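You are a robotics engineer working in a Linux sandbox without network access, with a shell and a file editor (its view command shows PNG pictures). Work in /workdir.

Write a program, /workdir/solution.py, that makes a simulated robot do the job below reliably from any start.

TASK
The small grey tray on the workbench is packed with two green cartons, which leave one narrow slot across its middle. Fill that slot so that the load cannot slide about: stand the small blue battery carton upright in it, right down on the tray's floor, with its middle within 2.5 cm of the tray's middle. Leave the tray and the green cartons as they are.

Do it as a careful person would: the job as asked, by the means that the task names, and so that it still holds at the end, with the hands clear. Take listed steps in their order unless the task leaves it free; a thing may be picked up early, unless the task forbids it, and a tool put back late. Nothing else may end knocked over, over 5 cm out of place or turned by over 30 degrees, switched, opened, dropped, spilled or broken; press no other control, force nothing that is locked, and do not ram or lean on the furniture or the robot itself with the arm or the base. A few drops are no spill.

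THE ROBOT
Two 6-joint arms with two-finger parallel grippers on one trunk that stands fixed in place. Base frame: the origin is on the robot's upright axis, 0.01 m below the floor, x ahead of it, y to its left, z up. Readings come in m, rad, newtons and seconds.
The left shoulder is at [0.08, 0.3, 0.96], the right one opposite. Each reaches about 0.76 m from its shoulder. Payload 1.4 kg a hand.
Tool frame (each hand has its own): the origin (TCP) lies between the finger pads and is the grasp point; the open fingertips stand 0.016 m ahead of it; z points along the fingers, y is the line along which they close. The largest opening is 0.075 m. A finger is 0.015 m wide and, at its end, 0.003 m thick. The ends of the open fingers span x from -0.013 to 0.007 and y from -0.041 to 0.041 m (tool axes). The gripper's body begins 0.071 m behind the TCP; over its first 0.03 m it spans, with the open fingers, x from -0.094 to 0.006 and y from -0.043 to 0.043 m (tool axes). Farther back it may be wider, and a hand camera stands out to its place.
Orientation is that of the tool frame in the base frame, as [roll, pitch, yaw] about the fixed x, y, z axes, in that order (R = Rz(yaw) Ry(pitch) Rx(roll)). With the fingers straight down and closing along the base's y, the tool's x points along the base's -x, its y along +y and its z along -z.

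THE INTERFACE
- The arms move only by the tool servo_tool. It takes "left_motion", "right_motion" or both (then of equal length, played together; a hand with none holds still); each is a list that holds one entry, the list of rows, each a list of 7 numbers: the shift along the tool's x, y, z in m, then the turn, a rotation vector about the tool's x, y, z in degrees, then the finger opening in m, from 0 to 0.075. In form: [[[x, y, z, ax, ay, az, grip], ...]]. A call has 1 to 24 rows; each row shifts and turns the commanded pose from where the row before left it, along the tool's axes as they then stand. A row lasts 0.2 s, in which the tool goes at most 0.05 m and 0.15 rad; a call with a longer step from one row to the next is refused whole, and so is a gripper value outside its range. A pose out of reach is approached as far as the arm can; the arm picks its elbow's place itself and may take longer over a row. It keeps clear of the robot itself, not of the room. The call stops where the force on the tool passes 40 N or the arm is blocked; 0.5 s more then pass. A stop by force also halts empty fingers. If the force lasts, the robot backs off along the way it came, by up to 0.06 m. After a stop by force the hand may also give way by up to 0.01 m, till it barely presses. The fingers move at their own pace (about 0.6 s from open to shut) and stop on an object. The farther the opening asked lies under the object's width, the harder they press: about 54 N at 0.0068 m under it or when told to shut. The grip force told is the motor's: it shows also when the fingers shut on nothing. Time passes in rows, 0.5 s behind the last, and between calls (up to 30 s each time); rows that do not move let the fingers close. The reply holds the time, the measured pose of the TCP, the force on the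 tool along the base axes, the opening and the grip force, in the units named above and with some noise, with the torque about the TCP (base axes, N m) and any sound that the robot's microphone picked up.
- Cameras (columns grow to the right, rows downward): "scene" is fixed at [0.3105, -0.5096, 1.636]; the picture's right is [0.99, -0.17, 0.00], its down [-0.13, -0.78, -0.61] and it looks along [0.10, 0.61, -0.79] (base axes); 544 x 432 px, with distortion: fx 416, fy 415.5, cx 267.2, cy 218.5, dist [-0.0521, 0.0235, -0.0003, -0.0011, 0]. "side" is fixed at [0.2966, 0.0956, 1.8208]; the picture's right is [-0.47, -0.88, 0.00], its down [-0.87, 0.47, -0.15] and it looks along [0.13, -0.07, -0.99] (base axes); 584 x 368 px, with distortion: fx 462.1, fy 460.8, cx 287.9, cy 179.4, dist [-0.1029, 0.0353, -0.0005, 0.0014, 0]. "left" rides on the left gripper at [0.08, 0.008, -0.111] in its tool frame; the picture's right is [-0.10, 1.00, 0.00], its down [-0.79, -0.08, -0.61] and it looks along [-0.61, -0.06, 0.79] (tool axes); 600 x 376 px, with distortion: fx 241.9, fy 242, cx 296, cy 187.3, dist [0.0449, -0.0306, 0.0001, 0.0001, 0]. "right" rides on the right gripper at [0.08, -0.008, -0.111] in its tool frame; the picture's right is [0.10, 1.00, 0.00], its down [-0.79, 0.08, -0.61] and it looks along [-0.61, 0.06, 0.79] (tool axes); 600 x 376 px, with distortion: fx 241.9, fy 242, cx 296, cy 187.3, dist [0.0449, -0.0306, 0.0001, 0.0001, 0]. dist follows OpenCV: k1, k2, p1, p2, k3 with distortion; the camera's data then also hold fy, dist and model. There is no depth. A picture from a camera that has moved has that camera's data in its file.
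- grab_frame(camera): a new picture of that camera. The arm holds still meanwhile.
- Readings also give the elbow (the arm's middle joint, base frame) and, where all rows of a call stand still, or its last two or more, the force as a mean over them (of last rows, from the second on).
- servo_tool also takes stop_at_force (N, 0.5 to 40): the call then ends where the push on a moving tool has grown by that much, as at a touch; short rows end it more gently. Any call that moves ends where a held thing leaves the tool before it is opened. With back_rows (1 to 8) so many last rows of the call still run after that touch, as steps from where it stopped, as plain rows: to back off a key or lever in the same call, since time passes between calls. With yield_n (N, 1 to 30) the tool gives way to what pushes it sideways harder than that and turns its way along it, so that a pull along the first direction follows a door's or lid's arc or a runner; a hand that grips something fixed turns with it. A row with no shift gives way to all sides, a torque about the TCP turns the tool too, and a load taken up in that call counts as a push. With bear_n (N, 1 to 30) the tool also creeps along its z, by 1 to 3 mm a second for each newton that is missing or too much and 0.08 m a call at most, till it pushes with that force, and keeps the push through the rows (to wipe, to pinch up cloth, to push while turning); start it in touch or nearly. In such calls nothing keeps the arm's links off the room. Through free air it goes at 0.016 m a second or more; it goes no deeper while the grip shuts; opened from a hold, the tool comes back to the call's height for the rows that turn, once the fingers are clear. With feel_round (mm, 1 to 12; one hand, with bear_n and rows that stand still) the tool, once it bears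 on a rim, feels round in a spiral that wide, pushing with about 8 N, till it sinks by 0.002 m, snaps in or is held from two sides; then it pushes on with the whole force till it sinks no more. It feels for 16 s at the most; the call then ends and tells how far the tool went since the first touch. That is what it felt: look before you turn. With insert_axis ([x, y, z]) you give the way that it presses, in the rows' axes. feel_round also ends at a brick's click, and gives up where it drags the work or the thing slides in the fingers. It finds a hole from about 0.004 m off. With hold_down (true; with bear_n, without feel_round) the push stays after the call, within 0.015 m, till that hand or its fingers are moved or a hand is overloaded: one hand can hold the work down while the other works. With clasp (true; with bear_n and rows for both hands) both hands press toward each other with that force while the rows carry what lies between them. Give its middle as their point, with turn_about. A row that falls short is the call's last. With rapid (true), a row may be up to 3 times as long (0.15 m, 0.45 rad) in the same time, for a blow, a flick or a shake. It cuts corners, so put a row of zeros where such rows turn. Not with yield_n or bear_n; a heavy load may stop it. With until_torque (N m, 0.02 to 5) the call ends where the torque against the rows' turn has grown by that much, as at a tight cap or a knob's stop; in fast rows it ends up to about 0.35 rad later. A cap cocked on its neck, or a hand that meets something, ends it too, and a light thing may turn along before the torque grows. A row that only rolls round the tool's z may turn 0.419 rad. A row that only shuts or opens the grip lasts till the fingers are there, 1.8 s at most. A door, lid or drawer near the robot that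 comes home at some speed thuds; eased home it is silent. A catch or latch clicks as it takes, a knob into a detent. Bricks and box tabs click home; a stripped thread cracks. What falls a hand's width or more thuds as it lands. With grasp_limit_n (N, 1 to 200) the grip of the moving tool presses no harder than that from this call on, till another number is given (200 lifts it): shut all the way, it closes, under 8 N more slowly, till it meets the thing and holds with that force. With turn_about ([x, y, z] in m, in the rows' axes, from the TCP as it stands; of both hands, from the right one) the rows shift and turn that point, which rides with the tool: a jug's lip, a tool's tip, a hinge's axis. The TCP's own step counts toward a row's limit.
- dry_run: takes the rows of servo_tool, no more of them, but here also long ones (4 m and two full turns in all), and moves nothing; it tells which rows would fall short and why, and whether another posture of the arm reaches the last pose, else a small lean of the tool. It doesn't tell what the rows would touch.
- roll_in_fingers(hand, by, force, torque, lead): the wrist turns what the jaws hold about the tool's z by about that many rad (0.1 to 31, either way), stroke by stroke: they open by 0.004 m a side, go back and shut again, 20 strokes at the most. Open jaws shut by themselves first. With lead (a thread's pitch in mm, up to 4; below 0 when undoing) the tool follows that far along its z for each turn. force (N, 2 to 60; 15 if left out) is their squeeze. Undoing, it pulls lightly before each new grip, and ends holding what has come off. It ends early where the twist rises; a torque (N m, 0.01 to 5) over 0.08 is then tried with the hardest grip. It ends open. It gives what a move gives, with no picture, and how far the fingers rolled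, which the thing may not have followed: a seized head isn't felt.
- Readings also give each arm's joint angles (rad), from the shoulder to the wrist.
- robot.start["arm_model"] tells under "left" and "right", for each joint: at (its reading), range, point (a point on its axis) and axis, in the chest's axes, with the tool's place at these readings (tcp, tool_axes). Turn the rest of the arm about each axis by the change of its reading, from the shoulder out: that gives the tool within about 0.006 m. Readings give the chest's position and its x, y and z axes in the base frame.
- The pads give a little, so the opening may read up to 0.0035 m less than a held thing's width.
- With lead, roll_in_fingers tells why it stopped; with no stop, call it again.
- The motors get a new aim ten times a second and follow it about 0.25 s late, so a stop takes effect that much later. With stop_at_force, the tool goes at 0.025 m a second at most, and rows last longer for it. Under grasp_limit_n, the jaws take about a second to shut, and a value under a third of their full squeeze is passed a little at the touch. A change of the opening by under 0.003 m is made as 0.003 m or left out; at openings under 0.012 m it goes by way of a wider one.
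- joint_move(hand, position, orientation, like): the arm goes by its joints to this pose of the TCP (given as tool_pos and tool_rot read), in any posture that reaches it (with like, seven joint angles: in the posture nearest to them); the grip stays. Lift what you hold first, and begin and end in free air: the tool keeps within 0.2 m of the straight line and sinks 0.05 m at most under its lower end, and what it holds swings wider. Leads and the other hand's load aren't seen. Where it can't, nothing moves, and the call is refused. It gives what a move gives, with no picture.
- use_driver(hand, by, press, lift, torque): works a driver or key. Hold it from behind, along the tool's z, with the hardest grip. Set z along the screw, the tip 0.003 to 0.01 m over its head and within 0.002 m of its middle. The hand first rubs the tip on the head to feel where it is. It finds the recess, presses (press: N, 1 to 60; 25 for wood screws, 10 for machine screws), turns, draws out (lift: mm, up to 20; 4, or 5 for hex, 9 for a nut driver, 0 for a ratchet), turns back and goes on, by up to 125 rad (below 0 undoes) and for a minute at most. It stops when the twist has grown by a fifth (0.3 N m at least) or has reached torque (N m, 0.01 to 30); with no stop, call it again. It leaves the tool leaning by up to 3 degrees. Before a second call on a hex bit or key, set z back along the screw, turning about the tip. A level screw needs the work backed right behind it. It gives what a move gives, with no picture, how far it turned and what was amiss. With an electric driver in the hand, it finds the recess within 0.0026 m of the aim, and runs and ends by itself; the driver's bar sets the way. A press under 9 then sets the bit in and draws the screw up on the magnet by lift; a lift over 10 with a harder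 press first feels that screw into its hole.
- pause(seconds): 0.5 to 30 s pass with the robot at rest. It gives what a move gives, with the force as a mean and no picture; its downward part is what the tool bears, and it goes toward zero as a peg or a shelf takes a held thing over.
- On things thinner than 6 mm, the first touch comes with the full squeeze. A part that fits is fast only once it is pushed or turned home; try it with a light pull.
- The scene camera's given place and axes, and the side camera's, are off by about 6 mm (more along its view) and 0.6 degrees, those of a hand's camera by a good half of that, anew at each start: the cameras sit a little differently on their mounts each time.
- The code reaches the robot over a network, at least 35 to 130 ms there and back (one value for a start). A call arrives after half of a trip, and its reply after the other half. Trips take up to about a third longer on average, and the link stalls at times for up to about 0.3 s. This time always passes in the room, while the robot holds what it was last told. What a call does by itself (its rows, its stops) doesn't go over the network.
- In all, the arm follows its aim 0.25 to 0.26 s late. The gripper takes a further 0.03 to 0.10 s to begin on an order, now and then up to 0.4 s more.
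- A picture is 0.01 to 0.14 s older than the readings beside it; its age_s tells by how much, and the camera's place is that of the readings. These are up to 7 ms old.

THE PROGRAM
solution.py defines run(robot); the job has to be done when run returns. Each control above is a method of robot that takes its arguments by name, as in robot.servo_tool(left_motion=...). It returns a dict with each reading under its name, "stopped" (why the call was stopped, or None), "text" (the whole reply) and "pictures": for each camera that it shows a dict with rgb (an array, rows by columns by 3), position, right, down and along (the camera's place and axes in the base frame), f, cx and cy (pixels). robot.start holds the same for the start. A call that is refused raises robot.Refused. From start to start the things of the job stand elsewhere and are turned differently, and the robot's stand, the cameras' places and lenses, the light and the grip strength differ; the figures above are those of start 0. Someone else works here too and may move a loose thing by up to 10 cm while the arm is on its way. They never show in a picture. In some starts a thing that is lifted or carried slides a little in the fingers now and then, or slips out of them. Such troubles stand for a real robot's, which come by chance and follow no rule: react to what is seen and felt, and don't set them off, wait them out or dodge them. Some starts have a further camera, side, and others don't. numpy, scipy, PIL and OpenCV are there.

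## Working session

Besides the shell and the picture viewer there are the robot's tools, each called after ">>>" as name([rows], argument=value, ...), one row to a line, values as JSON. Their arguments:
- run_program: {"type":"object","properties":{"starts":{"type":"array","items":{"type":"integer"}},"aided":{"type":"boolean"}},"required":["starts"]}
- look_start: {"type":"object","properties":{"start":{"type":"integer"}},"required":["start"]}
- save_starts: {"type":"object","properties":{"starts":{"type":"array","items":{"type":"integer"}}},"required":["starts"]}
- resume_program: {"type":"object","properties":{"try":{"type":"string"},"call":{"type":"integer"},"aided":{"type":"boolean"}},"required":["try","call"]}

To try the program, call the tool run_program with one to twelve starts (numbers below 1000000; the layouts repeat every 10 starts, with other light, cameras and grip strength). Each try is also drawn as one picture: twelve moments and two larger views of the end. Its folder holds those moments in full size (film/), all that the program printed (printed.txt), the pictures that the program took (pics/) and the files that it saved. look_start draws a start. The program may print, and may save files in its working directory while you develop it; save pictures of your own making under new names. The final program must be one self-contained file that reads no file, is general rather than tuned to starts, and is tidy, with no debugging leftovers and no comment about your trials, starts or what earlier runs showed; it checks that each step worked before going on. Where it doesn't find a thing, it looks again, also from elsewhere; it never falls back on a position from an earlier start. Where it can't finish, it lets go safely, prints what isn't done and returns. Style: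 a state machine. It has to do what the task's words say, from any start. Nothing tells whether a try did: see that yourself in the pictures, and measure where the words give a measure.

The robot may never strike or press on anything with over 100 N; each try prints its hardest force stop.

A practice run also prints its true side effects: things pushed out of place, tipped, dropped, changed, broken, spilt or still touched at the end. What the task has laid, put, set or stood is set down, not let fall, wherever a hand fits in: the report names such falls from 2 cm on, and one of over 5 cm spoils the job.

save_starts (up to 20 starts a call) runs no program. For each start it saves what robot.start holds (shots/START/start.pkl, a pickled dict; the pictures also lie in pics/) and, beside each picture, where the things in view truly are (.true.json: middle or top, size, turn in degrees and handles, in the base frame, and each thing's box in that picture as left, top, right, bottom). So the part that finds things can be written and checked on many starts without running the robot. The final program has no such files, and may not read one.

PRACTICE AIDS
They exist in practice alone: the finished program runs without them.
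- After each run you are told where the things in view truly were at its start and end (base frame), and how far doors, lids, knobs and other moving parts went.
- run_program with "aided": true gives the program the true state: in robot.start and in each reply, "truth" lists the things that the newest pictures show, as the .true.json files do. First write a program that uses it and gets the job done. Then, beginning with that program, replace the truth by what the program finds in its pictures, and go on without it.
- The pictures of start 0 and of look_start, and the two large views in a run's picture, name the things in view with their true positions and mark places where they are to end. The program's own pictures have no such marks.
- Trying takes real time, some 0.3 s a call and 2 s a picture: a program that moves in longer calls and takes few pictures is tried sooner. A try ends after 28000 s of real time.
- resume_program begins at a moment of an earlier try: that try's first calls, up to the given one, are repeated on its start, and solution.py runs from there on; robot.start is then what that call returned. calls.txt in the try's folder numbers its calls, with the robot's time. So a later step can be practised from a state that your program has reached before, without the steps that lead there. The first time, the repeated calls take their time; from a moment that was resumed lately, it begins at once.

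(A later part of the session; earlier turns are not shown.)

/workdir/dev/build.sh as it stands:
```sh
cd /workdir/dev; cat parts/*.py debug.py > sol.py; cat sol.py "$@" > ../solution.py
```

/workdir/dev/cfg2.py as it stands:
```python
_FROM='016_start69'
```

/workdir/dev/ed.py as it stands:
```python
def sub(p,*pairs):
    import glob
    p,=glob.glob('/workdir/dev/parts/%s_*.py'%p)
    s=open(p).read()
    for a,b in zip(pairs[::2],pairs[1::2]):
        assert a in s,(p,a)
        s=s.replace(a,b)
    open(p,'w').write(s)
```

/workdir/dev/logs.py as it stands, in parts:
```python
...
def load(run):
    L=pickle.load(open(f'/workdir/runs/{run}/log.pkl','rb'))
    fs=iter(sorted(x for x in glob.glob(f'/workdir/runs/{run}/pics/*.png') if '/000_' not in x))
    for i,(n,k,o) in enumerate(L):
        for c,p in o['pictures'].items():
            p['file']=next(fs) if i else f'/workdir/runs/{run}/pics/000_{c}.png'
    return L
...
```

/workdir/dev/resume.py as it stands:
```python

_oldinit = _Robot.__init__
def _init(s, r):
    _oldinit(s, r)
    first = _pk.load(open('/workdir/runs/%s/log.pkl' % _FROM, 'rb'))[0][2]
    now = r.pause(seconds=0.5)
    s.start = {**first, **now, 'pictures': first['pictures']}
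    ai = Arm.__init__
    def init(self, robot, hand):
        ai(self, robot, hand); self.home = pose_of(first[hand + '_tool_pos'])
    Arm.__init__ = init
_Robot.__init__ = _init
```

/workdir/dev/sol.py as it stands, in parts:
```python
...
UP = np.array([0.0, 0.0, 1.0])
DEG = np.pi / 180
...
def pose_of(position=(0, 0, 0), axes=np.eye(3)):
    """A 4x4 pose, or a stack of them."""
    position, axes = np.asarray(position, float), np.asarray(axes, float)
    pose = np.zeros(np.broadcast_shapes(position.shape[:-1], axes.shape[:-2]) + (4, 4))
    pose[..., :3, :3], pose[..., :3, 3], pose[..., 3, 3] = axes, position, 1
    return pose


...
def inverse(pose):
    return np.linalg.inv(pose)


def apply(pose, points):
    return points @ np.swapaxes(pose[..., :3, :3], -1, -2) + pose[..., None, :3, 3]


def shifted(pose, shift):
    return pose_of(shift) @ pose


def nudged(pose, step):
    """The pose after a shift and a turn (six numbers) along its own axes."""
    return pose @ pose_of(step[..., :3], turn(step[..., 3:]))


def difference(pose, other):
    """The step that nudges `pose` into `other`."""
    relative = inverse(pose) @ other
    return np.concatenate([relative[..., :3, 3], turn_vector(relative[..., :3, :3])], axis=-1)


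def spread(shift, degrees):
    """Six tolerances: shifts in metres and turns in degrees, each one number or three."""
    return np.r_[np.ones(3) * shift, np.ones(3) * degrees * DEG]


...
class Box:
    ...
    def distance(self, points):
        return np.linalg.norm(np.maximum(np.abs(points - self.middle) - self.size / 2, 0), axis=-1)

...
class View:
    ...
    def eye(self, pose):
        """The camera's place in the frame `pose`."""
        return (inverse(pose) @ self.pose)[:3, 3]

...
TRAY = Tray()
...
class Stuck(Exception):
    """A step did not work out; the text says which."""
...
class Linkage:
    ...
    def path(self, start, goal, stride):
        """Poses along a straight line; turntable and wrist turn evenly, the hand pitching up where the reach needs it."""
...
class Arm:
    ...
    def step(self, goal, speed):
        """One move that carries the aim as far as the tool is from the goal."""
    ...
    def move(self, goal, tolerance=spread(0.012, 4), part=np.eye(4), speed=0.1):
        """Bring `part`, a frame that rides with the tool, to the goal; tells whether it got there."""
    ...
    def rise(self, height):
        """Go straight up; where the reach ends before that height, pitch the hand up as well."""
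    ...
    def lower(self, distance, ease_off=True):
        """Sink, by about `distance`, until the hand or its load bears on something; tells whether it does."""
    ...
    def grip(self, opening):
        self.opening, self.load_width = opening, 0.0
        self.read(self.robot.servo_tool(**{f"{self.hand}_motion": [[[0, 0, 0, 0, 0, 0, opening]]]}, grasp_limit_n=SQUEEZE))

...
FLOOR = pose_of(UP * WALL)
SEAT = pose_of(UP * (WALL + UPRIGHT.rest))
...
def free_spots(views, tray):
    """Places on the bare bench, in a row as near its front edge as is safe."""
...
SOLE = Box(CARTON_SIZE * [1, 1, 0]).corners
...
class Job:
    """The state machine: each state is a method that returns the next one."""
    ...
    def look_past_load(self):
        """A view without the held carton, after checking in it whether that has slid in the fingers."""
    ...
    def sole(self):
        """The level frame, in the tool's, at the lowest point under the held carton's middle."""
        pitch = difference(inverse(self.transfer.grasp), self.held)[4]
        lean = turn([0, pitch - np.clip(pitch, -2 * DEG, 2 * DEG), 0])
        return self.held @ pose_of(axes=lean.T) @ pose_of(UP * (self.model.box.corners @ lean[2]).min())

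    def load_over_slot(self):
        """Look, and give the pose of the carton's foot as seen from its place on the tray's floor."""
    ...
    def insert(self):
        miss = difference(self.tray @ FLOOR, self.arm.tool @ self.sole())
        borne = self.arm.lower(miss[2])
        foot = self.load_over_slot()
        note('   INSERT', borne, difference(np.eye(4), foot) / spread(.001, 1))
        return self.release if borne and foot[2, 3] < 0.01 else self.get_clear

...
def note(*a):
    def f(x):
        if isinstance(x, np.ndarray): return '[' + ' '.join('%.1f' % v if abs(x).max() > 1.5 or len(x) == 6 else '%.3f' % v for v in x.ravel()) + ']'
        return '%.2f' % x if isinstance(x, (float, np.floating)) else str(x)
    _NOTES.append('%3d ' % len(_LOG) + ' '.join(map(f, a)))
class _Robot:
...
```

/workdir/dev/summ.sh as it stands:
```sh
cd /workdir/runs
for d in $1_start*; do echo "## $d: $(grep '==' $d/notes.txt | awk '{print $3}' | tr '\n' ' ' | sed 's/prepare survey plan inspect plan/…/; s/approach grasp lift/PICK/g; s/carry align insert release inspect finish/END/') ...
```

```bash
cd /workdir/dev; sh summ.sh 017 | cut -c1-900; cut -c1-150 ../runs/017_start69/notes.txt | grep -v -e "skew" -e "seated" | head -90
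```

```text
## 017_start69: … PICK set_down release seek_carton plan inspect plan PICK set_down release seek_carton plan inspect plan PICK carry align insert get_clear carry align insert get_clear carry align insert get_clear END  aligns 19
 99 STUCK the tray is not in sight
122 STUCK the tray is not in sight
143 STUCK the tray is not in sight
150 SLID 0.57 0.99 [0.5 0.1 -2.1 -0.0 -1.1 -0.0]
  0 == prepare
  4 == survey
  8 seen tray 1.00 [570.6 89.9 854.1] 75.15
  8 seen carton 0.90 [529.9 -0.8 869.2] 21.55 0.01
  8 == plan
  8 plan right 50.00 18.00 [60.0 55.0 30.0] value 0.009 q 0.54 end 439 [0.500 -0.120 0.884] [-1.000 0.000 0.000] 9
  8 == inspect
 10 tray 0.85 [7.0 -15.4 6.5 0.7 -0.6 2.7]
 10 carton 0.89 [518.2 -3.5 875.3] up [0.020 -1.000 0.001] yaw 25.52
 10 carton 0.88 [518.4 -3.4 875.2] up [0.020 -1.000 -0.002] yaw 25.33
 10 == plan
 10 plan right 50.00 18.00 [60.0 55.0 30.0] value 0.014 q 0.46 end 451 [0.490 -0.120 0.891] [-1.000 0.000 0.000] 9
 10 == approach
 13 follow 0.86 [1.0 -6.6 5.0 -1.4 0.1 -0.6]
 13 == grasp
 15 follow 0.67 [-1.9 0.1 0.5 0.2 0.9 0.6]
 15 grasp miss [-1.0 0.4 -1.2 0.2 -0.8 -0.2]
 16 == lift
 19 in hand 0.59 [-3.2 -0.0 -2.2 0.4 1.9 -0.2]
 19 == set_down
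 24 lower 37.84 3.30
 25 lower 27.14 5.20
 26 lower 18.34 -1.40
 27 lower 5.94 6.10
 28 lower 5.04 6.20
 29 == release
 33 == seek_carton
 36 tray 1.05 [4.3 6.8 -6.1 0.2 0.5 -0.2]
 36 carton 0.97 [496.1 -114.7 892.0] up [-1.000 0.007 -0.017] yaw 42.67
 36 carton 0.98 [495.8 -114.8 892.2] up [-1.000 0.009 -0.017] yaw -47.51
 36 == plan
 36 plan right 42.00 18.00 [55.0 30.0 60.0] value 0.101 q 0.94 end 490 [0.490 -0.120 0.890] [0.000 0.000 1.000] 9
 36 == inspect
 38 tray -0.00 [-2.2 0.7 -1.0 -0.5 0.4 0.3]
 38 carton 1.03 [495.0 -115.9 891.7] up [-1.000 0.007 -0.017] yaw 42.65
 38 carton 1.04 [495.1 -115.8 891.6] up [-1.000 0.006 -0.017] yaw 42.66
 38 == plan
 38 plan right 42.00 18.00 [55.0 30.0 60.0] value 0.162 q 0.94 end 490 [0.490 -0.120 0.887] [0.000 0.000 1.000] 9
 38 == approach
 40 follow 1.04 [0.6 -1.9 3.3 -0.5 -0.1 0.2]
 40 == grasp
 45 follow 0.86 [0.9 -1.0 1.3 -0.1 -0.4 -0.4]
 45 grasp miss [-2.5 2.7 -5.9 0.3 1.1 0.6]
 49 follow 0.93 [-0.8 -2.3 0.2 -0.1 -0.4 -0.0]
 49 grasp miss [0.6 2.3 -0.9 0.2 0.6 0.5]
 51 follow 0.90 [-0.2 0.0 0.2 -0.1 0.0 -0.2]
 51 grasp miss [1.3 1.0 0.3 0.4 0.4 0.6]
 52 == lift
 54 in hand 0.90 [-1.2 0.4 -3.5 0.3 0.3 0.3]
 54 == set_down
 59 lower 35.07 0.30
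 60 lower 21.37 0.52
 61 lower 9.07 6.50
 62 lower 8.57 7.20
 63 == release
 67 == seek_carton
 70 tray 1.05 [1.7 8.0 -5.0 0.9 0.5 0.2]
 70 carton 1.03 [499.2 -115.9 889.5] up [0.009 -0.039 0.999] yaw 91.25
 70 carton 1.07 [499.1 -115.9 889.5] up [0.007 -0.038 0.999] yaw -89.06
 70 == plan
 70 plan right 58.00 18.00 [60.0 30.0 55.0] value 0.322 q 0.72 end 0 [0.548 0.089 0.894] [-0.000 0.000 1.000] 9
 70 == inspect
 72 tray 1.05 [-3.4 0.4 -3.9 -0.8 0.3 -0.7]
 72 carton 1.01 [493.9 -118.7 888.2] up [0.018 0.001 1.000] yaw 90.48
 72 carton 1.01 [493.9 -118.7 888.2] up [0.017 -0.003 1.000] yaw 90.59
 72 == plan
 72 plan right 58.00 18.00 [60.0 30.0 55.0] value 0.524 q 0.72 end 0 [0.545 0.087 0.892] [-0.000 -0.000 1.000] 9
 72 == approach
 74 follow 0.96 [0.3 -3.8 2.8 -1.1 -0.3 1.1]
 74 == grasp
 77 follow 0.94 [0.9 0.4 1.0 0.1 -0.6 0.7]
 77 grasp miss [-1.3 -0.3 -2.4 -0.1 0.5 -0.9]
 78 == lift
 81 in hand 0.96 [0.5 -0.4 -0.6 0.0 -0.5 0.0]
 81 == carry
 84 tray 0.88 [1.0 -9.4 1.4 -1.1 -1.0 1.1]
 85 == align
 86 edges 0.95 [-1.1 -1.5 0.2 0.0 0.3 0.1]
 86    ALIGN [1.1 0.1 56.8 0.0 -0.3 -0.1] gap 26.65 room 1.84
 88 edges 0.96 [-0.6 0.0 0.4 -0.1 -0.4 0.2]
 88    ALIGN [4.4 -1.8 41.6 0.3 0.9 -0.4] gap 11.11 room 0.04
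 90 edges 0.95 [0.0 0.1 0.0 -0.1 -0.1 -0.1]
 90    ALIGN [1.5 0.6 33.9 1.0 1.8 -0.0] gap 2.75 room 1.39
 92 edges 0.94 [-0.1 0.3 0.2 0.0 0.1 -0.1]
 92    ALIGN [2.6 -1.1 27.0 0.7 1.9 0.1] gap -4.22 room 0.89
 92 == insert
 93 lower 26.96 -1.40
 94 lower 11.56 1.30
 95 lower 5.86 2.70
 96 lower 1.56 5.80
```

View /workdir/runs/017_start69/film.png

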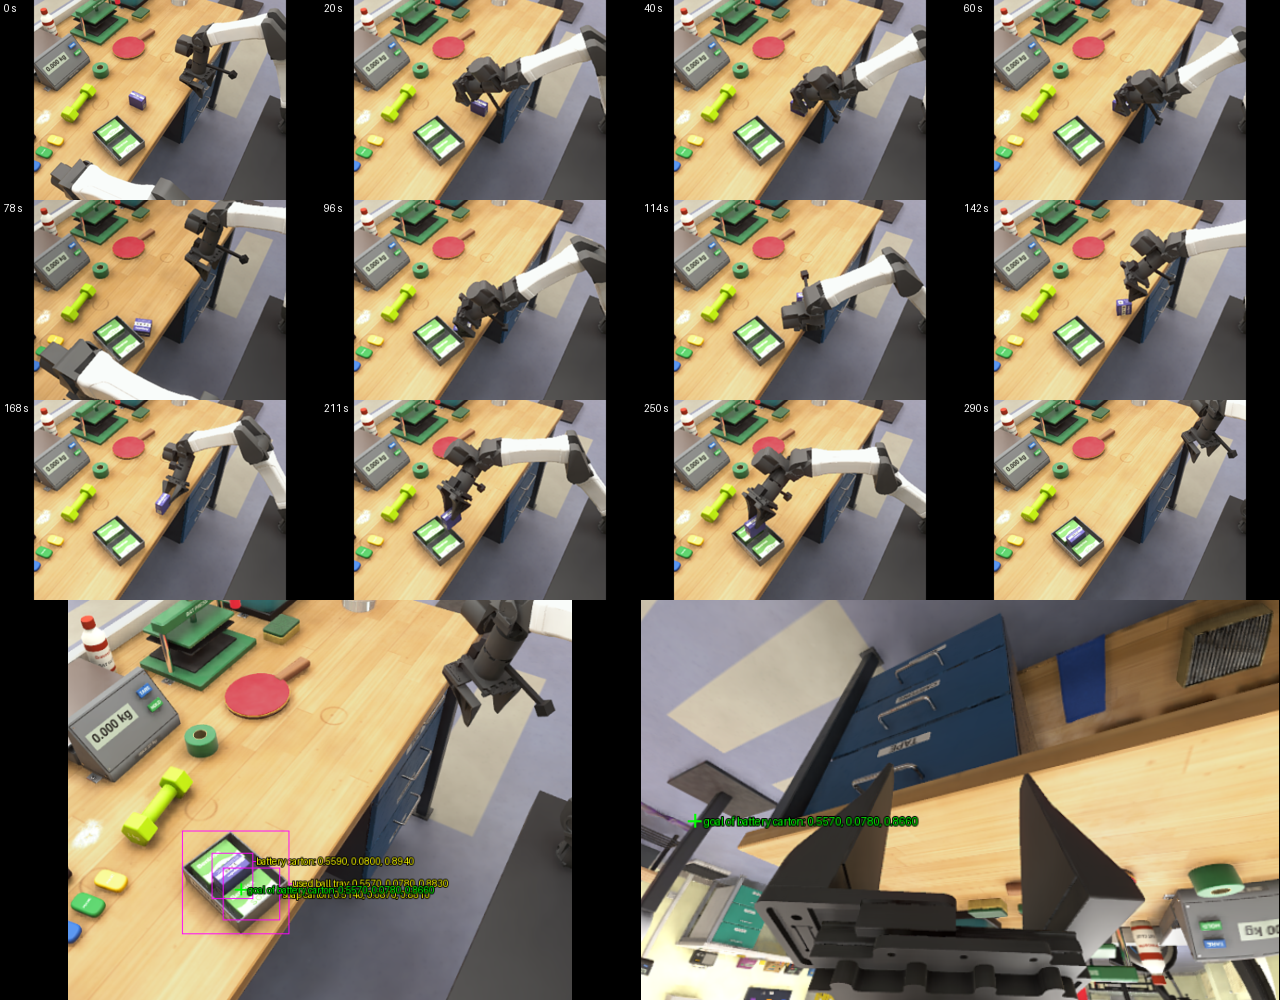

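```bash
cd /workdir/dev; grep -h -B1 "INSERT" ../runs/01[2-7]_*/notes.txt | grep -v "^--" | paste - - | cut -c1-130; python3 logs.py 2 1 017_start69:92,99,143,150
```

```text
 37 edges 0.89 [0.6 1.4 0.4 -0.1 -0.0 -0.3]	 37    INSERT True [0.2 -2.1 1.7 -1.3 2.2 -0.1]
105 edges 0.85 [2.9 -0.7 0.8 -0.1 0.2 0.1]	105    INSERT True [2.9 -2.1 -1.2 0.3 -0.6 0.4]
 41 tray 0.89 [1.7 -2.3 0.5 0.0 0.7 -0.4]	 41    INSERT True [0.4 1.3 2.7 -1.1 0.4 0.2]
 80 edges 0.89 [-0.1 -0.4 0.4 -0.1 0.1 -0.2]	 80    INSERT True [1.5 0.2 0.7 0.7 1.2 0.7]
 42 skew [-4.4 -1.5 2.9]	 42    INSERT True [3.2 1.8 0.9 -1.0 1.1 -0.3]
 45 edges 0.94 [-0.0 -0.2 0.3 0.0 0.5 -0.2]	 45    INSERT True [4.7 1.3 1.6 0.8 1.9 0.5]
 39 edges 0.98 [0.4 0.2 0.7 -0.1 0.4 -0.1]	 39    INSERT True [9.0 -1.8 0.7 0.4 0.4 0.2]
 42 edges 0.92 [-0.2 2.6 1.1 0.0 0.1 -0.8]	 42    INSERT True [6.4 0.7 -0.2 -0.1 1.0 0.1]
 44 edges 0.95 [-0.2 1.9 -0.0 -0.1 0.4 -0.3]	 44    INSERT True [6.9 -0.1 2.5 0.2 -0.2 0.0]
 57 edges 0.83 [1.9 -1.1 0.9 0.0 0.0 0.2]	 57    INSERT True [4.3 -2.1 -0.6 -0.1 0.3 0.7]
 37 edges 0.91 [-0.3 -0.3 0.2 -0.2 -0.0 -0.1]	 37    INSERT True [2.2 0.5 1.0 1.2 1.7 0.0]
 42 edges 0.90 [0.2 -0.2 0.1 0.2 -0.1 0.2]	 42    INSERT True [2.5 1.4 0.9 -1.2 1.5 -0.2]
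 39 edges 0.97 [1.4 -1.4 0.3 -0.0 0.1 0.4]	 39    INSERT True [7.9 -2.0 0.9 -0.1 0.3 -0.1]
 61 edges 0.90 [2.4 0.8 0.2 -0.3 -0.1 -0.1]	 61    INSERT True [3.4 -1.2 -1.0 0.0 -0.5 0.6]
 68 skew [0.011 0.283 -0.024]	 68    INSERT True [9.6 -2.7 1.5 1.5 2.4 2.0]
113 skew [-0.474 0.445 0.203]	113    INSERT True [8.0 -0.4 1.0 0.1 0.6 -0.2]
103 edges 0.99 [0.5 -0.5 0.7 0.1 -0.2 0.0]	103    INSERT True [-0.6 0.9 2.0 0.5 1.7 0.2]
147 edges 0.91 [1.9 -0.7 -0.6 0.1 -0.3 -0.0]	147    INSERT True [2.7 -0.8 1.6 1.4 2.4 0.5]
184 edges 0.96 [-0.7 0.7 0.2 -0.0 0.1 0.1]	184    INSERT True [4.2 0.4 0.9 -1.3 1.3 -0.6]
 64 edges 0.94 [1.2 -0.3 -0.0 -0.0 -0.0 -0.1]	 64    INSERT True [3.1 -0.0 3.7 0.3 1.7 0.2]
 93 skew [-0.546 0.862 0.274]	 93    INSERT True [11.1 -1.4 1.7 -0.1 0.5 0.1]
 61 edges 0.98 [0.8 -0.4 -0.0 0.2 -0.1 0.3]	 61    INSERT True [6.2 -2.0 -0.3 -0.3 0.7 -0.3]
 78 edges 0.81 [1.4 -0.1 0.1 0.3 0.1 0.1]	 78    INSERT True [2.3 2.0 1.1 -0.9 1.0 0.0]
 95 edges 0.95 [1.1 -1.5 0.6 0.0 0.1 0.9]	 95    INSERT True [1.6 2.0 2.2 1.6 1.1 -0.2]
 65 edges 0.90 [1.3 0.1 0.1 -0.0 0.2 0.1]	 65    INSERT True [-1.3 0.2 1.2 0.9 0.9 0.2]
101 edges 0.83 [0.6 -0.3 1.0 0.2 0.3 0.4]	101    INSERT True [2.5 -0.3 1.7 0.2 1.5 -0.4]
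248 edges 0.93 [1.4 -2.3 0.8 -0.1 0.4 0.1]	248    INSERT True [8.9 -1.1 1.8 0.3 2.4 0.3]
100 edges 0.91 [0.1 -0.5 -0.7 -0.0 -0.1 0.0]	100    INSERT True [4.1 0.1 1.7 1.5 1.7 0.2]
177 edges 0.89 [-0.5 0.9 -0.2 -0.0 -0.1 -0.1]	177    INSERT True [-0.4 1.3 1.4 -1.0 1.4 -0.2]
 77 edges 0.97 [2.0 -1.8 0.0 0.2 0.0 0.3]	 77    INSERT True [6.5 -0.5 1.2 0.4 1.9 0.3]
163 edges 0.85 [0.5 -1.1 1.4 -0.0 0.2 0.5]	163    INSERT True [3.5 -1.9 0.0 0.1 0.6 0.2]
```

View /tmp/a.png

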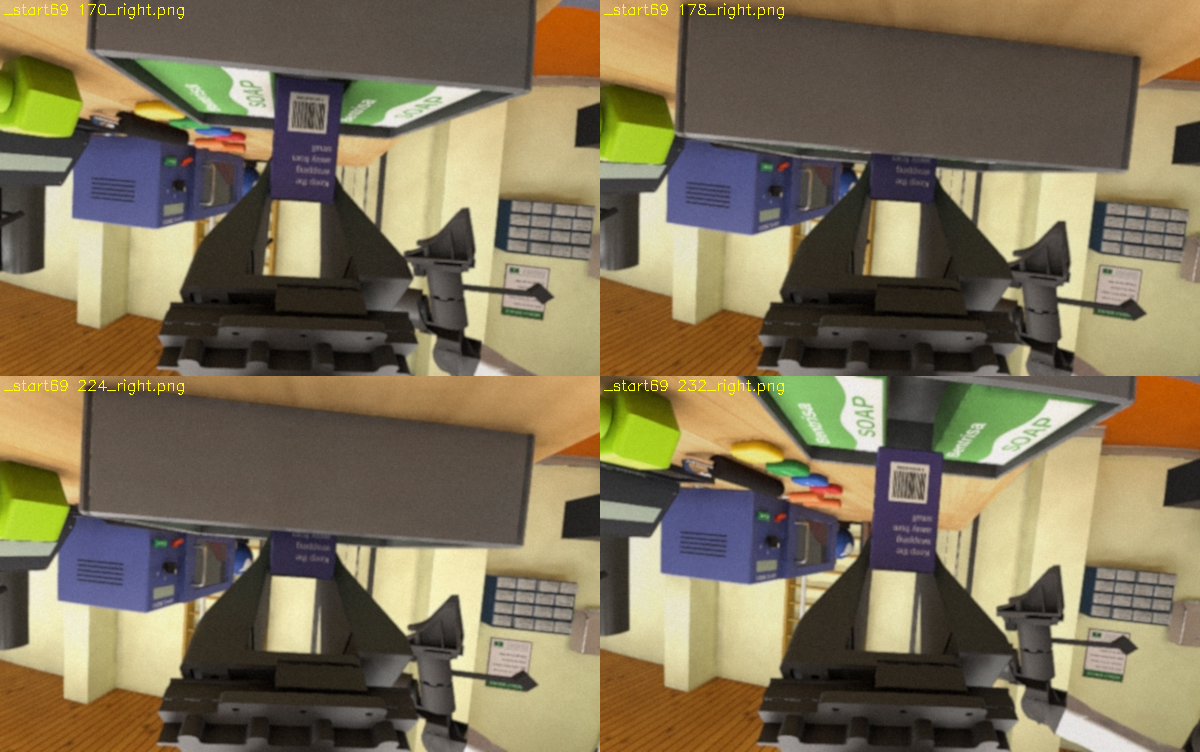

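```bash
cd /workdir/dev; cat > /tmp/e.py <<'E'
import sys; sys.path.insert(0,'/workdir/dev')
from ed import sub
sub(5, '''    def load_over_slot(self):
        """Look, and give the pose of the carton's foot as seen from its place on the tray's floor."""
''', '''    def foot(self):
        """The pose of the held carton's sole as seen from its place on the tray's floor."""
        return inverse(self.tray @ FLOOR) @ self.arm.tool @ self.sole()

    def follow_tray(self):
        """Measure the tray from close by, past the held carton."""
''', """            raise Stuck("the tray is not in sight")
        return inverse(self.tray @ FLOOR) @ self.arm.tool @ self.sole()
""", """            raise Stuck("the tray is not in sight")
""", """            foot = self.load_over_slot()
            miss, corners = difference(np.eye(4), foot), apply(foot, SOLE)
""", """            self.follow_tray()
            miss, corners = difference(np.eye(4), self.foot()), apply(self.foot(), SOLE)
""", """        miss = difference(self.tray @ FLOOR, self.arm.tool @ self.sole())
        borne = self.arm.lower(miss[2])
        foot = self.load_over_slot()
        note('   INSERT', borne, difference(np.eye(4), foot) / spread(.001, 1))
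        return self.release if borne and foot[2, 3] < 0.01 else self.get_clear
""", '''        """Lower the carton until it is borne, and check that it is the tray's floor that bears it."""
        borne = self.arm.lower(self.foot()[2, 3])
        self.look_past_load()
        note('   INSERT', borne, difference(np.eye(4), self.foot()) / spread(.001, 1))
        return self.release if borne and self.foot()[2, 3] < 0.01 else self.get_clear
''')
E
python3 /tmp/e.py; cat > forcedrag.py <<'E'

_plan = Job.plan
def plan(self):
    s = _plan(self)
    return s if self.visits[self.make_room] or self.model.rest > 0.02 else self.make_room
Job.plan = plan
E
sh build.sh resume.py cfg2.py forcedrag.py
```

```text
(no output)
```

>>> resume_program(try="016_start69", call=50)

```text
start 69: the program ran to its end; ended at 266 s after 128 calls; force stops 0; side effects: none; picture: runs/018_start69/film.png
truly, at the start (base frame, m): battery carton middle [0.595, -0.1, 0.891], turned 1.0 degrees; used ball tray top [0.555, 0.075, 0.866], turned 165.0 degrees; soap carton middle [0.512, 0.086, 0.881], turned -105.0 degrees; used ball tray middle [0.555, 0.075, 0.883], turned 165.0 degrees; soap carton middle [0.598, 0.063, 0.881], turned -105.0 degrees; blue pulse sensor middle [0.746, 0.299, 0.87], turned -78.0 degrees; red pulse sensor middle [0.745, 0.354, 0.87], turned -90.0 degrees; green pulse sensor middle [0.747, 0.244, 0.87], turned -80.0 degrees; yellow pulse sensor middle [0.748, 0.189, 0.87], turned -77.0 degrees; red table tennis bat middle [0.82, -0.412, 0.874], turned -9.0 degrees; cable stirrup handle middle [0.879, 0.277, 0.878], turned -89.0 degrees; orange hand gripper handle middle [0.825, 0.424, 0.874], turned to -0.0 degrees (shut 0.0,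 open 24.0)
truly, at the end (base frame, m): battery carton middle [0.557, 0.078, 0.894], turned 75.0 degrees; used ball tray top [0.557, 0.076, 0.866], turned 166.0 degrees; soap carton middle [0.514, 0.087, 0.881], turned -104.0 degrees; used ball tray middle [0.557, 0.076, 0.883], turned 166.0 degrees; red pulse sensor middle [0.745, 0.354, 0.87], turned -90.0 degrees
truly, parts that move: orange hand gripper handle turns from 0 (shut) to 24 (open) degrees: -0 at the start, -0 to -0 on the way, -0 at the end; bench scale hold key slides from 0 (shut) to 3 (open) mm: -0 at the start, -0 to -0 on the way, -0 at the end; bench scale tare key slides from 0 (shut) to 3 (open) mm: -0 at the start, -0 to -0 on the way, -0 at the end
Done: the battery carton stands in the slot.
```

```bash
cd /workdir/dev; sh summ.sh 018 | cut -c1-900; cut -c1-150 ../runs/018_start69/notes.txt | grep -v -e "skew" -e "seated" | head -34; cat > /tmp/a.py <<'E'
import pickle,numpy as np,sys
np.set_printoptions(precision=3,suppress=True,linewidth=200)
run,h,a,b=sys.argv[1:]
L=pickle.load(open(f'/workdir/runs/{run}/log.pkl','rb'))
for i in range(int(a),int(b)):
    n,k,o=L[i]
    if h+'_motion' in k:
        rows=np.array(k[h+'_motion'][0])
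        print(i,len(rows),o[h+'_tool_pos'],np.degrees(o[h+'_tool_rot']).round(),o[h+'_force'],o[h+'_width'],o.get('stopped'))
E
cp /tmp/a.py t_calls.py; python3 t_calls.py 018_start69 right 9 24
```

```text
## 018_start69: prepare survey plan make_room seek_carton plan make_room seek_carton plan PICK set_down release seek_carton plan inspect plan PICK set_down release seek_carton plan inspect plan PICK END  aligns 5
  0 == prepare
  4 == survey
  8 seen tray 1.00 [570.4 89.8 854.5] 75.19
  8 seen carton 0.94 [530.0 -0.6 869.5] 21.80 0.01
  8 == plan
  8 plan right 50.00 18.00 [60.0 55.0 30.0] value 0.008 q 0.51 end 439 [0.500 -0.120 0.885] [-1.000 0.000 0.000] 9
  8 == make_room
 10 tray 0.80 [6.6 -16.6 6.7 1.1 -0.9 2.6]
 10 carton 0.83 [516.4 -2.1 876.0] up [0.023 -1.000 0.014] yaw 26.06
 10 carton 0.81 [517.3 -1.3 875.3] up [0.028 -1.000 0.005] yaw 25.48
 10 carton 0.85 [517.1 -1.5 875.4] up [0.027 -1.000 0.012] yaw 25.82
 10 carton 0.75 [517.1 -1.5 875.5] up [0.028 -1.000 0.011] yaw 25.81
 15 lower 30.00 -0.90
 16 lower 15.10 4.46
 17 lower 10.50 6.40
 19 == seek_carton
 21 tray 0.81 [1.5 1.1 1.4 -0.0 1.7 0.9]
 21 carton 0.87 [523.8 -5.9 874.6] up [0.020 -1.000 -0.013] yaw 25.68
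 21 carton 0.89 [523.4 -6.1 874.9] up [0.020 -1.000 -0.009] yaw 25.86
 21 == plan
 21 plan right 54.00 18.00 [60.0 55.0 30.0] value 0.004 q 0.12 end 121 [0.530 -0.300 0.888] [-1.000 0.000 0.000] 9
 21 == make_room
 22 tray 0.78 [-2.0 1.3 -0.2 0.3 -0.1 0.4]
 22 carton 0.86 [523.1 -5.6 875.1] up [0.010 -1.000 0.000] yaw 26.00
 22 carton 0.89 [523.6 -5.3 874.7] up [0.016 -1.000 -0.003] yaw 25.81
 25 lower 30.00 -1.60
 26 lower 14.40 0.64
 27 lower 6.40 4.50
 28 lower 3.90 6.60
 31 == seek_carton
 33 tray 0.83 [0.9 -0.9 -0.6 0.0 -0.3 -0.4]
 33 carton 0.87 [566.4 -20.8 874.3] up [0.008 -1.000 -0.006] yaw 25.41
 33 carton 0.84 [566.5 -20.7 874.1] up [0.010 -1.000 -0.005] yaw 25.46
 33 == plan
9 16 [0.4389, -0.0646, 0.9639] [-179.   30. -148.] [-6.6, -4.7, -2.3] 0.0749 None
11 7 [0.5141, -0.004, 0.9396] [-180.   31. -147.] [-4.1, -3.6, -1.2] 0.046 None
12 1 [0.5091, -0.0075, 0.9245] [-180.   30. -147.] [2.5, 0.4, -0.5] 0.0343 None
13 1 [0.5114, -0.0059, 0.9433] [-180.   30. -147.] [4.2, 2.1, 0.2] 0.0199 None
14 1 [0.5102, -0.0066, 0.933] [-180.   30. -147.] [3.1, 1.7, 1.8] 0.0199 None
15 3 [0.5097, -0.0069, 0.9181] [-180.   30. -147.] [4.1, 2.6, 1.5] 0.0199 None
16 2 [0.5108, -0.0066, 0.9135] [-180.   30. -147.] [7.0, 4.1, 2.0] 0.0199 None
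17 2 [0.5107, -0.0063, 0.9129] [-180.   30. -147.] [7.2, 4.6, 5.7] 0.0199 None
18 9 [0.5503, -0.0284, 0.9124] [-180.   31. -148.] [-9.3, -4.8, -1.9] 0.0199 None
19 6 [0.5513, -0.0302, 0.9698] [-180.   31. -148.] [-9.0, -4.9, -3.2] 0.0199 None
20 6 [0.4264, -0.0622, 0.9742] [-180.   30. -147.] [7.8, 3.5, 2.7] 0.0749 None
23 7 [0.5146, -0.0089, 0.9425] [-180.   31. -147.] [1.6, 1.4, 0.8] 0.0363 None
```

```bash
cd /workdir/dev; cat > /tmp/e.py <<'E'
import sys; sys.path.insert(0,'/workdir/dev')
from ed import sub
sub(3, "self.step(shifted(self.tool, shift), 0.03)", "self.step(shifted(self.tool, -UP * 0.006), 0.025)\n            self.step(shifted(self.tool, shift), 0.03)",
"spread(0.005, 4), speed=0.08)", "spread(0.007, 4), speed=0.08)")
sub(5, """            way = min((free_spots(self.overviews, self.tray) - top) * [1, 1, 0], key=np.linalg.norm)
""", """            spot = min(free_spots(self.overviews, self.tray), default=top,
                       key=lambda spot: np.linalg.norm(spot - top) - 0.8 * np.linalg.norm(spot - self.tray[:3, 3]))
            way = (spot - top) * [1, 1, 0]
""", " and len(spots) and ", " and ")
E
python3 /tmp/e.py; cat > fault2.py <<'E'

def _FAULT(robot):
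    g = np.random.default_rng(int(robot.start['pictures']['scene']['rgb'].sum()) + _SEED)
    orig = Job.carry; done = []
    def carry(self):
        if done: return orig(self)
        done.append(1); arm = self.arm
        here = arm.tool @ self.held; there = self.tray @ SEAT @ pose_of(UP * 0.068)
        want = g.uniform(*_GAP)
        for share in np.arange(0, 1, .01):
            goal = nudged(here, difference(here, there) * share)
            if TRAY.box.distance(apply(inverse(self.tray), goal[None, :3, 3]) * [1, 1, 0])[0] <= want: break
        goal = nudged(goal, np.array([0, 0, 0, g.choice([-1, 1]) * g.uniform(15, 35), g.uniform(-10, 10), g.uniform(-15, 15)]) * DEG)
        arm.move(goal, part=self.held)
        note('FAULT', share)
        arm.grip(0.06); arm.rise(0.02); arm.grip(0)
        raise Dropped
    Job.carry = carry
_SEED=1;_GAP=(0.015,0.04)
E
sh build.sh fault2.py
```

```text
(no output)
```

>>> run_program(starts=[75,78,79,70,71,85,88,89])

```text
start 75: the program ran to its end; ended at 184 s after 124 calls; force stops 0; side effects: none; picture: runs/019_start75/film.png
truly, at the start (base frame, m): battery carton middle [0.592, -0.042, 0.883], turned -2.0 degrees; used ball tray top [0.565, 0.192, 0.859], turned -49.0 degrees; soap carton middle [0.536, 0.225, 0.874], turned 41.0 degrees; used ball tray middle [0.565, 0.192, 0.876], turned -49.0 degrees; soap carton middle [0.594, 0.158, 0.874], turned 41.0 degrees; blue pulse sensor middle [0.762, 0.286, 0.863], turned -82.0 degrees; green pulse sensor middle [0.76, 0.231, 0.863], turned -83.0 degrees; red pulse sensor middle [0.764, 0.341, 0.863], turned -93.0 degrees; yellow pulse sensor middle [0.757, 0.176, 0.863], turned -80.0 degrees; red table tennis bat middle [0.795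, -0.428, 0.867], turned -12.0 degrees; green tape roll middle [0.827, -0.182, 0.875], turned -92.0 degrees
truly, at the end (base frame, m): battery carton middle [0.569, 0.195, 0.886], turned -139.0 degrees; used ball tray top [0.568, 0.192, 0.859], turned -49.0 degrees; soap carton middle [0.539, 0.226, 0.874], turned 41.0 degrees; used ball tray middle [0.568, 0.192, 0.876], turned -49.0 degrees; soap carton middle [0.598, 0.159, 0.874], turned 41.0 degrees
truly, parts that move: bench scale hold key slides from 0 (shut) to 3 (open) mm: -0 at the start, -0 to -0 on the way, -0 at the end; bench scale tare key slides from 0 (shut) to 3 (open) mm: -0 at the start, -0 to -0 on the way, -0 at the end; orange hand gripper handle turns from 0 (shut) to 24 (open) degrees: -0 at the start, -0 to -0 on the way, -0 at the end
Done: the battery carton stands in the slot.

start 78: the program ran to its end; ended at 84 s after 63 calls; force stops 0; side effects: none; picture: runs/019_start78/film.png
truly, at the start (base frame, m): battery carton middle [0.538, 0.025, 0.885], turned 1.0 degrees; used ball tray top [0.568, 0.204, 0.86], turned -60.0 degrees; soap carton middle [0.546, 0.243, 0.875], turned 30.0 degrees; used ball tray middle [0.568, 0.204, 0.877], turned -60.0 degrees; soap carton middle [0.59, 0.165, 0.875], turned 30.0 degrees; blue pulse sensor middle [0.742, 0.331, 0.864], turned -78.0 degrees; green pulse sensor middle [0.743, 0.276, 0.864], turned -80.0 degrees; red pulse sensor middle [0.741, 0.386, 0.864], turned -90.0 degrees; yellow pulse sensor middle [0.744, 0.221, 0.864], turned -77.0 degrees; green tape roll middle [0.715, -0.135, 0.876], turned -89.0 degrees; red table tennis bat middle [0.817, -0.381, 0.868], turned -9.0 degrees; cable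 stirrup handle middle [0.875, 0.308, 0.872], turned -89.0 degrees
truly, at the end (base frame, m): battery carton middle [0.575, 0.205, 0.888], turned 30.0 degrees; used ball tray top [0.571, 0.204, 0.86], turned -60.0 degrees; soap carton middle [0.548, 0.242, 0.875], turned 30.0 degrees; used ball tray middle [0.571, 0.204, 0.877], turned -60.0 degrees; soap carton middle [0.593, 0.165, 0.875], turned 30.0 degrees; red pulse sensor middle [0.741, 0.386, 0.864], turned -90.0 degrees; blue pulse sensor middle [0.742, 0.331, 0.864], turned -78.0 degrees
truly, parts that move: bench scale hold key slides from 0 (shut) to 3 (open) mm: -0 at the start, -0 to -0 on the way, -0 at the end; orange hand gripper handle turns from 0 (shut) to 24 (open) degrees: -0 at the start, -0 to -0 on the way, -0 at the end
Done: the battery carton stands in the slot.

start 79: the program ran to its end; ended at 109 s after 78 calls; force stops 0; side effects: none; picture: runs/019_start79/film.png
truly, at the start (base frame, m): battery carton middle [0.595, -0.1, 0.885], turned 1.0 degrees; used ball tray top [0.555, 0.075, 0.861], turned 165.0 degrees; soap carton middle [0.512, 0.086, 0.875], turned -105.0 degrees; used ball tray middle [0.555, 0.075, 0.877], turned 165.0 degrees; soap carton middle [0.598, 0.063, 0.875], turned -105.0 degrees; blue pulse sensor middle [0.746, 0.299, 0.864], turned -78.0 degrees; red pulse sensor middle [0.745, 0.354, 0.864], turned -90.0 degrees; green pulse sensor middle [0.747, 0.244, 0.864], turned -80.0 degrees; yellow pulse sensor middle [0.748, 0.189, 0.864], turned -77.0 degrees; red table tennis bat middle [0.82, -0.412, 0.868], turned -9.0 degrees; cable stirrup handle middle [0.879, 0.277, 0.872], turned -89.0 degrees; orange hand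 gripper handle middle [0.825, 0.424, 0.868], turned to -0.0 degrees (shut 0.0, open 24.0)
truly, at the end (base frame, m): battery carton middle [0.555, 0.079, 0.888], turned 77.0 degrees; used ball tray top [0.557, 0.077, 0.861], turned 166.0 degrees; soap carton middle [0.513, 0.087, 0.875], turned -104.0 degrees; used ball tray middle [0.557, 0.077, 0.877], turned 166.0 degrees; red pulse sensor middle [0.745, 0.354, 0.864], turned -90.0 degrees
truly, parts that move: orange hand gripper handle turns from 0 (shut) to 24 (open) degrees: -0 at the start, -0 to -0 on the way, -0 at the end; bench scale hold key slides from 0 (shut) to 3 (open) mm: -0 at the start, -0 to -0 on the way, -0 at the end; bench scale tare key slides from 0 (shut) to 3 (open) mm: -0 at the start, -0 to -0 on the way, -0 at the end
Done: the battery carton stands in the slot.

start 70: the program ran to its end; ended at 266 s after 179 calls; force stops 0; side effects: none; picture: runs/019_start70/film.png
truly, at the start (base frame, m): battery carton middle [0.543, 0.086, 0.881], turned 5.0 degrees; used ball tray top [0.521, 0.195, 0.857], turned 29.0 degrees; soap carton middle [0.482, 0.173, 0.871], turned 119.0 degrees; used ball tray middle [0.521, 0.195, 0.873], turned 29.0 degrees; soap carton middle [0.56, 0.216, 0.871], turned 119.0 degrees; green pulse sensor middle [0.72, 0.314, 0.86], turned -76.0 degrees; blue pulse sensor middle [0.715, 0.368, 0.86], turned -74.0 degrees; yellow pulse sensor middle [0.725, 0.259, 0.86], turned -73.0 degrees; red pulse sensor middle [0.71, 0.423, 0.86], turned -86.0 degrees; cable stirrup handle middle [0.849, 0.356, 0.868], turned -85.0 degrees; one kilo vinyl dumbbell middle [0.77, 0.097, 0.88], turned -77.0 degrees; orange hand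 gripper handle middle [0.785, 0.498, 0.864], turned to -0.0 degrees (shut 0.0, open 24.0); red table tennis bat middle [0.841, -0.336, 0.864], turned -5.0 degrees
truly, at the end (base frame, m): battery carton middle [0.522, 0.197, 0.884], turned -61.0 degrees; used ball tray top [0.523, 0.194, 0.857], turned 28.0 degrees; soap carton middle [0.484, 0.173, 0.871], turned 118.0 degrees; used ball tray middle [0.523, 0.194, 0.873], turned 28.0 degrees; soap carton middle [0.562, 0.215, 0.871], turned 118.0 degrees; red pulse sensor middle [0.71, 0.423, 0.86], turned -86.0 degrees; blue pulse sensor middle [0.715, 0.368, 0.86], turned -74.0 degrees
truly, parts that move: orange hand gripper handle turns from 0 (shut) to 24 (open) degrees: -0 at the start, -0 to -0 on the way, -0 at the end; bench scale hold key slides from 0 (shut) to 3 (open) mm: -0 at the start, -0 to -0 on the way, -0 at the end; bench scale tare key slides from 0 (shut) to 3 (open) mm: -0 at the start, -0 to -0 on the way, -0 at the end
Done: the battery carton stands in the slot.

start 71: the program ran to its end; ended at 147 s after 95 calls; force stops 0; side effects: none; picture: runs/019_start71/film.png
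truly, at the start (base frame, m): battery carton middle [0.529, -0.105, 0.887], turned 3.0 degrees; used ball tray top [0.498, 0.067, 0.862], turned -22.0 degrees; soap carton middle [0.457, 0.084, 0.877], turned 68.0 degrees; used ball tray middle [0.498, 0.067, 0.879], turned -22.0 degrees; soap carton middle [0.539, 0.05, 0.877], turned 68.0 degrees; blue pulse sensor middle [0.696, 0.307, 0.866], turned -76.0 degrees; red pulse sensor middle [0.693, 0.362, 0.866], turned -88.0 degrees; green pulse sensor middle [0.699, 0.252, 0.866], turned -78.0 degrees; yellow pulse sensor middle [0.702, 0.197, 0.866], turned -75.0 degrees; cable stirrup handle middle [0.83, 0.29, 0.874], turned -87.0 degrees; orange hand gripper handle middle [0.77, 0.435, 0.87], turned to -0.0 degrees (shut 0.0, open 24.0); red table tennis bat middle [0.797, -0.401, 0.87], turned -7.0 degrees; orange hand gripper middle [0.785, 0.483, 0.87], turned -82.0 degrees; one kilo vinyl dumbbell middle [0.742, 0.034, 0.886], turned -79.0 degrees; green tape roll middle [0.808, -0.152, 0.878], turned -87.0 degrees
truly, at the end (base frame, m): battery carton middle [0.502, 0.071, 0.89], turned -112.0 degrees; used ball tray top [0.499, 0.067, 0.862], turned -22.0 degrees; red pulse sensor middle [0.693, 0.362, 0.866], turned -88.0 degrees; soap carton middle [0.458, 0.084, 0.877], turned 68.0 degrees; blue pulse sensor middle [0.696, 0.307, 0.866], turned -76.0 degrees; used ball tray middle [0.499, 0.067, 0.879], turned -22.0 degrees; green pulse sensor middle [0.699, 0.252, 0.866], turned -78.0 degrees
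truly, parts that move: orange hand gripper handle turns from 0 (shut) to 24 (open) degrees: -0 at the start, -0 to -0 on the way, -0 at the end; bench scale hold key slides from 0 (shut) to 3 (open) mm: -0 at the start, -0 to -0 on the way, -0 at the end; bench scale tare key slides from 0 (shut) to 3 (open) mm: -0 at the start, -0 to -0 on the way, -0 at the end
Done: the battery carton stands in the slot.

start 85: the program ran to its end; ended at 237 s after 158 calls; force stops 0; side effects: none; picture: runs/019_start85/film.png
truly, at the start (base frame, m): battery carton middle [0.592, -0.042, 0.888], turned -2.0 degrees; used ball tray top [0.565, 0.192, 0.864], turned -49.0 degrees; soap carton middle [0.536, 0.225, 0.879], turned 41.0 degrees; used ball tray middle [0.565, 0.192, 0.881], turned -49.0 degrees; soap carton middle [0.594, 0.158, 0.879], turned 41.0 degrees; blue pulse sensor middle [0.762, 0.286, 0.868], turned -82.0 degrees; green pulse sensor middle [0.76, 0.231, 0.868], turned -83.0 degrees; red pulse sensor middle [0.764, 0.341, 0.868], turned -93.0 degrees; yellow pulse sensor middle [0.757, 0.176, 0.868], turned -80.0 degrees; red table tennis bat middle [0.795, -0.428, 0.872], turned -12.0 degrees; green tape roll middle [0.827, -0.182, 0.88], turned -92.0 degrees
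truly, at the end (base frame, m): battery carton middle [0.57, 0.194, 0.891], turned -138.0 degrees; used ball tray top [0.565, 0.192, 0.864], turned -49.0 degrees; soap carton middle [0.536, 0.225, 0.879], turned 41.0 degrees; used ball tray middle [0.565, 0.192, 0.881], turned -49.0 degrees; soap carton middle [0.594, 0.158, 0.879], turned 41.0 degrees
truly, parts that move: bench scale hold key slides from 0 (shut) to 3 (open) mm: -0 at the start, -0 to -0 on the way, -0 at the end; bench scale tare key slides from 0 (shut) to 3 (open) mm: -0 at the start, -0 to -0 on the way, -0 at the end; orange hand gripper handle turns from 0 (shut) to 24 (open) degrees: -0 at the start, -0 to -0 on the way, -0 at the end
Done: the battery carton stands in the slot.

start 88: the program ran to its end; ended at 373 s after 250 calls; force stops 0; side effects: none; picture: runs/019_start88/film.png
truly, at the start (base frame, m): battery carton middle [0.538, 0.025, 0.88], turned 1.0 degrees; used ball tray top [0.568, 0.204, 0.855], turned -60.0 degrees; soap carton middle [0.546, 0.243, 0.87], turned 30.0 degrees; used ball tray middle [0.568, 0.204, 0.872], turned -60.0 degrees; soap carton middle [0.59, 0.165, 0.87], turned 30.0 degrees; blue pulse sensor middle [0.742, 0.331, 0.859], turned -78.0 degrees; green pulse sensor middle [0.743, 0.276, 0.859], turned -80.0 degrees; red pulse sensor middle [0.741, 0.386, 0.859], turned -90.0 degrees; yellow pulse sensor middle [0.744, 0.221, 0.859], turned -77.0 degrees; green tape roll middle [0.715, -0.135, 0.871], turned -89.0 degrees; red table tennis bat middle [0.817, -0.381, 0.863], turned -9.0 degrees; cable stirrup handle middle [0.875, 0.308, 0.867], turned -89.0 degrees
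truly, at the end (base frame, m): battery carton middle [0.57, 0.207, 0.883], turned 29.0 degrees; used ball tray top [0.568, 0.204, 0.855], turned -60.0 degrees; soap carton middle [0.546, 0.243, 0.87], turned 30.0 degrees; used ball tray middle [0.568, 0.204, 0.872], turned -60.0 degrees; soap carton middle [0.59, 0.166, 0.87], turned 30.0 degrees; red pulse sensor middle [0.741, 0.386, 0.859], turned -90.0 degrees
truly, parts that move: bench scale hold key slides from 0 (shut) to 3 (open) mm: -0 at the start, -0 to -0 on the way, -0 at the end; bench scale tare key slides from 0 (shut) to 3 (open) mm: -0 at the start, -0 to -0 on the way, -0 at the end; orange hand gripper handle turns from 0 (shut) to 24 (open) degrees: -0 at the start, -0 to -0 on the way, -0 at the end
Done: the battery carton stands in the slot.

start 89: the program ran to its end; ended at 92 s after 70 calls; force stops 0; side effects: none; picture: runs/019_start89/film.png
truly, at the start (base frame, m): battery carton middle [0.595, -0.1, 0.897], turned 1.0 degrees; used ball tray top [0.555, 0.075, 0.873], turned 165.0 degrees; soap carton middle [0.512, 0.086, 0.888], turned -105.0 degrees; used ball tray middle [0.555, 0.075, 0.89], turned 165.0 degrees; soap carton middle [0.598, 0.063, 0.888], turned -105.0 degrees; blue pulse sensor middle [0.746, 0.299, 0.877], turned -78.0 degrees; red pulse sensor middle [0.745, 0.354, 0.877], turned -90.0 degrees; green pulse sensor middle [0.747, 0.244, 0.877], turned -80.0 degrees; yellow pulse sensor middle [0.748, 0.189, 0.877], turned -77.0 degrees; red table tennis bat middle [0.82, -0.412, 0.88], turned -9.0 degrees; cable stirrup handle middle [0.879, 0.277, 0.885], turned -89.0 degrees; orange hand gripper handle middle [0.825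, 0.424, 0.881], turned to -0.0 degrees (shut 0.0, open 24.0)
truly, at the end (base frame, m): battery carton middle [0.556, 0.08, 0.9], turned 76.0 degrees; used ball tray top [0.556, 0.075, 0.873], turned 165.0 degrees; soap carton middle [0.513, 0.086, 0.888], turned -105.0 degrees; used ball tray middle [0.556, 0.075, 0.89], turned 165.0 degrees; red pulse sensor middle [0.745, 0.354, 0.877], turned -90.0 degrees
truly, parts that move: orange hand gripper handle turns from 0 (shut) to 24 (open) degrees: -0 at the start, -0 to -0 on the way, -0 at the end; bench scale hold key slides from 0 (shut) to 3 (open) mm: -0 at the start, -0 to -0 on the way, -0 at the end; bench scale tare key slides from 0 (shut) to 3 (open) mm: -0 at the start, -0 to -0 on the way, -0 at the end
Done: the battery carton stands in the slot.
```

```bash
cd /workdir/dev; sh summ.sh 019 | cut -c1-700; grep -h "cpu" ../runs/019*/notes.txt | xargs
```

```text
## 019_start70: … PICK carry let_go seek_carton plan inspect plan PICK let_go seek_carton plan PICK set_down release seek_carton plan inspect plan PICK let_go seek_carton plan inspect plan PICK set_down release seek_carton plan inspect plan PICK set_down release seek_carton plan inspect plan PICK END  aligns 4
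 23 DROPPED [0.540 0.108 0.967]
 40 DROPPED [0.584 0.103 0.964]
 77 DROPPED [0.518 -0.007 0.960]
## 019_start71: … PICK carry let_go seek_carton plan inspect plan PICK set_down release seek_carton plan inspect plan PICK END  aligns 5
 27 DROPPED [0.521 -0.025 1.000]
 80 SLID 0.74 0.88 [-0.2 -0.1 0.1 -0.0 0.2 0.0]
 82 SLID 0.63 0.86 [-0.1 -0.0 -0.1 0.0 0.1 0.0]
## 019_start75: … PICK carry let_go seek_carton plan inspect plan PICK set_down release seek_carton plan inspect plan PICK set_down release seek_carton plan PICK END  aligns 5
 26 DROPPED [0.578 0.079 0.990]
## 019_start78: … PICK carry let_go seek_carton plan inspect plan PICK END  aligns 5
 23 DROPPED [0.549 0.092 0.988]
## 019_start79: … PICK carry let_go seek_carton plan inspect plan PICK END  aligns 4
 35 DROPPED [0.578 -0.036 1.011]
## 019_start85: … PICK let_go seek_carton plan inspect plan PICK carry let_go seek_carton plan inspect plan inspect plan PICK set_down release seek_carton plan inspect plan PICK set_down release seek_carton plan inspect plan PICK END  aligns 4
 19 DROPPED [0.601 -0.033 0.941]
 39 DROPPED [0.583 0.093 0.995]
## 019_start88: … approach inspect plan inspect plan PICK carry let_go seek_carton plan inspect plan make_room seek_carton plan inspect plan PICK let_go seek_carton plan inspect plan PICK let_go seek_carton plan inspect plan PICK let_go seek_carton plan inspect plan PICK set_down release seek_carton plan inspect plan PICK set_down let_go seek_carton plan inspect plan PICK set_down release seek_carton plan inspect plan PICK END  aligns 4
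 42 DROPPED [0.565 0.088 0.996]
 71 DROPPED [0.559 0.043 0.973]
 88 DROPPED [0.582 0.050 0.979]
117 DROPPED [0.583 0.045 0.968]
184 DROPPED [0.521 -0.007 0.972]
229 SLID 0.46 0.73 [0.6 0.2 -3.9 0.0 -3.5 -0.0]
## 019_start89: … PICK carry let_go seek_carton plan PICK END  aligns 4
 33 DROPPED [0.568 -0.004 1.015]
179 cpu 29.23 95 cpu 17.20 124 cpu 18.94 63 cpu 12.33 78 cpu 11.62 158 cpu 26.13 250 cpu 42.58 70 cpu 9.86
```

```bash
cd /workdir/dev; cat > fault3.py <<'E'

def _FAULT(robot):
    mode = int(robot.start['pictures']['scene']['rgb'].sum()) % 2
    note('FAULT mode', mode)
    if mode == 0:
        ga = _Robot.__getattr__
        def getattr_(s, n):
            f = ga(s, n)
            def call(**k):
                o = f(**k)
                for c in ('scene', 'side'):
                    if c in o['pictures']: o['pictures'][c] = dict(o['pictures'][c], rgb=o['pictures'][c]['rgb'] * 0)
                return o
            return call
        _Robot.__getattr__ = getattr_
    else:
        def align(self): return self.get_clear
        Job.align = align
E
sh build.sh fault3.py; python3 - <<'E'
import pickle
for s in range(40,56):
    print(s,int(pickle.load(open(f'/workdir/shots/{s}/start.pkl','rb'))['pictures']['scene']['rgb'].sum())%2,end='; ')
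E
```

```text
40 1; 41 1; 42 1; 43 0; 44 0; 45 1; 46 0; 47 1; 48 0; 49 1; 50 0; 51 1; 52 1; 53 0; 54 0; 55 0; 
```

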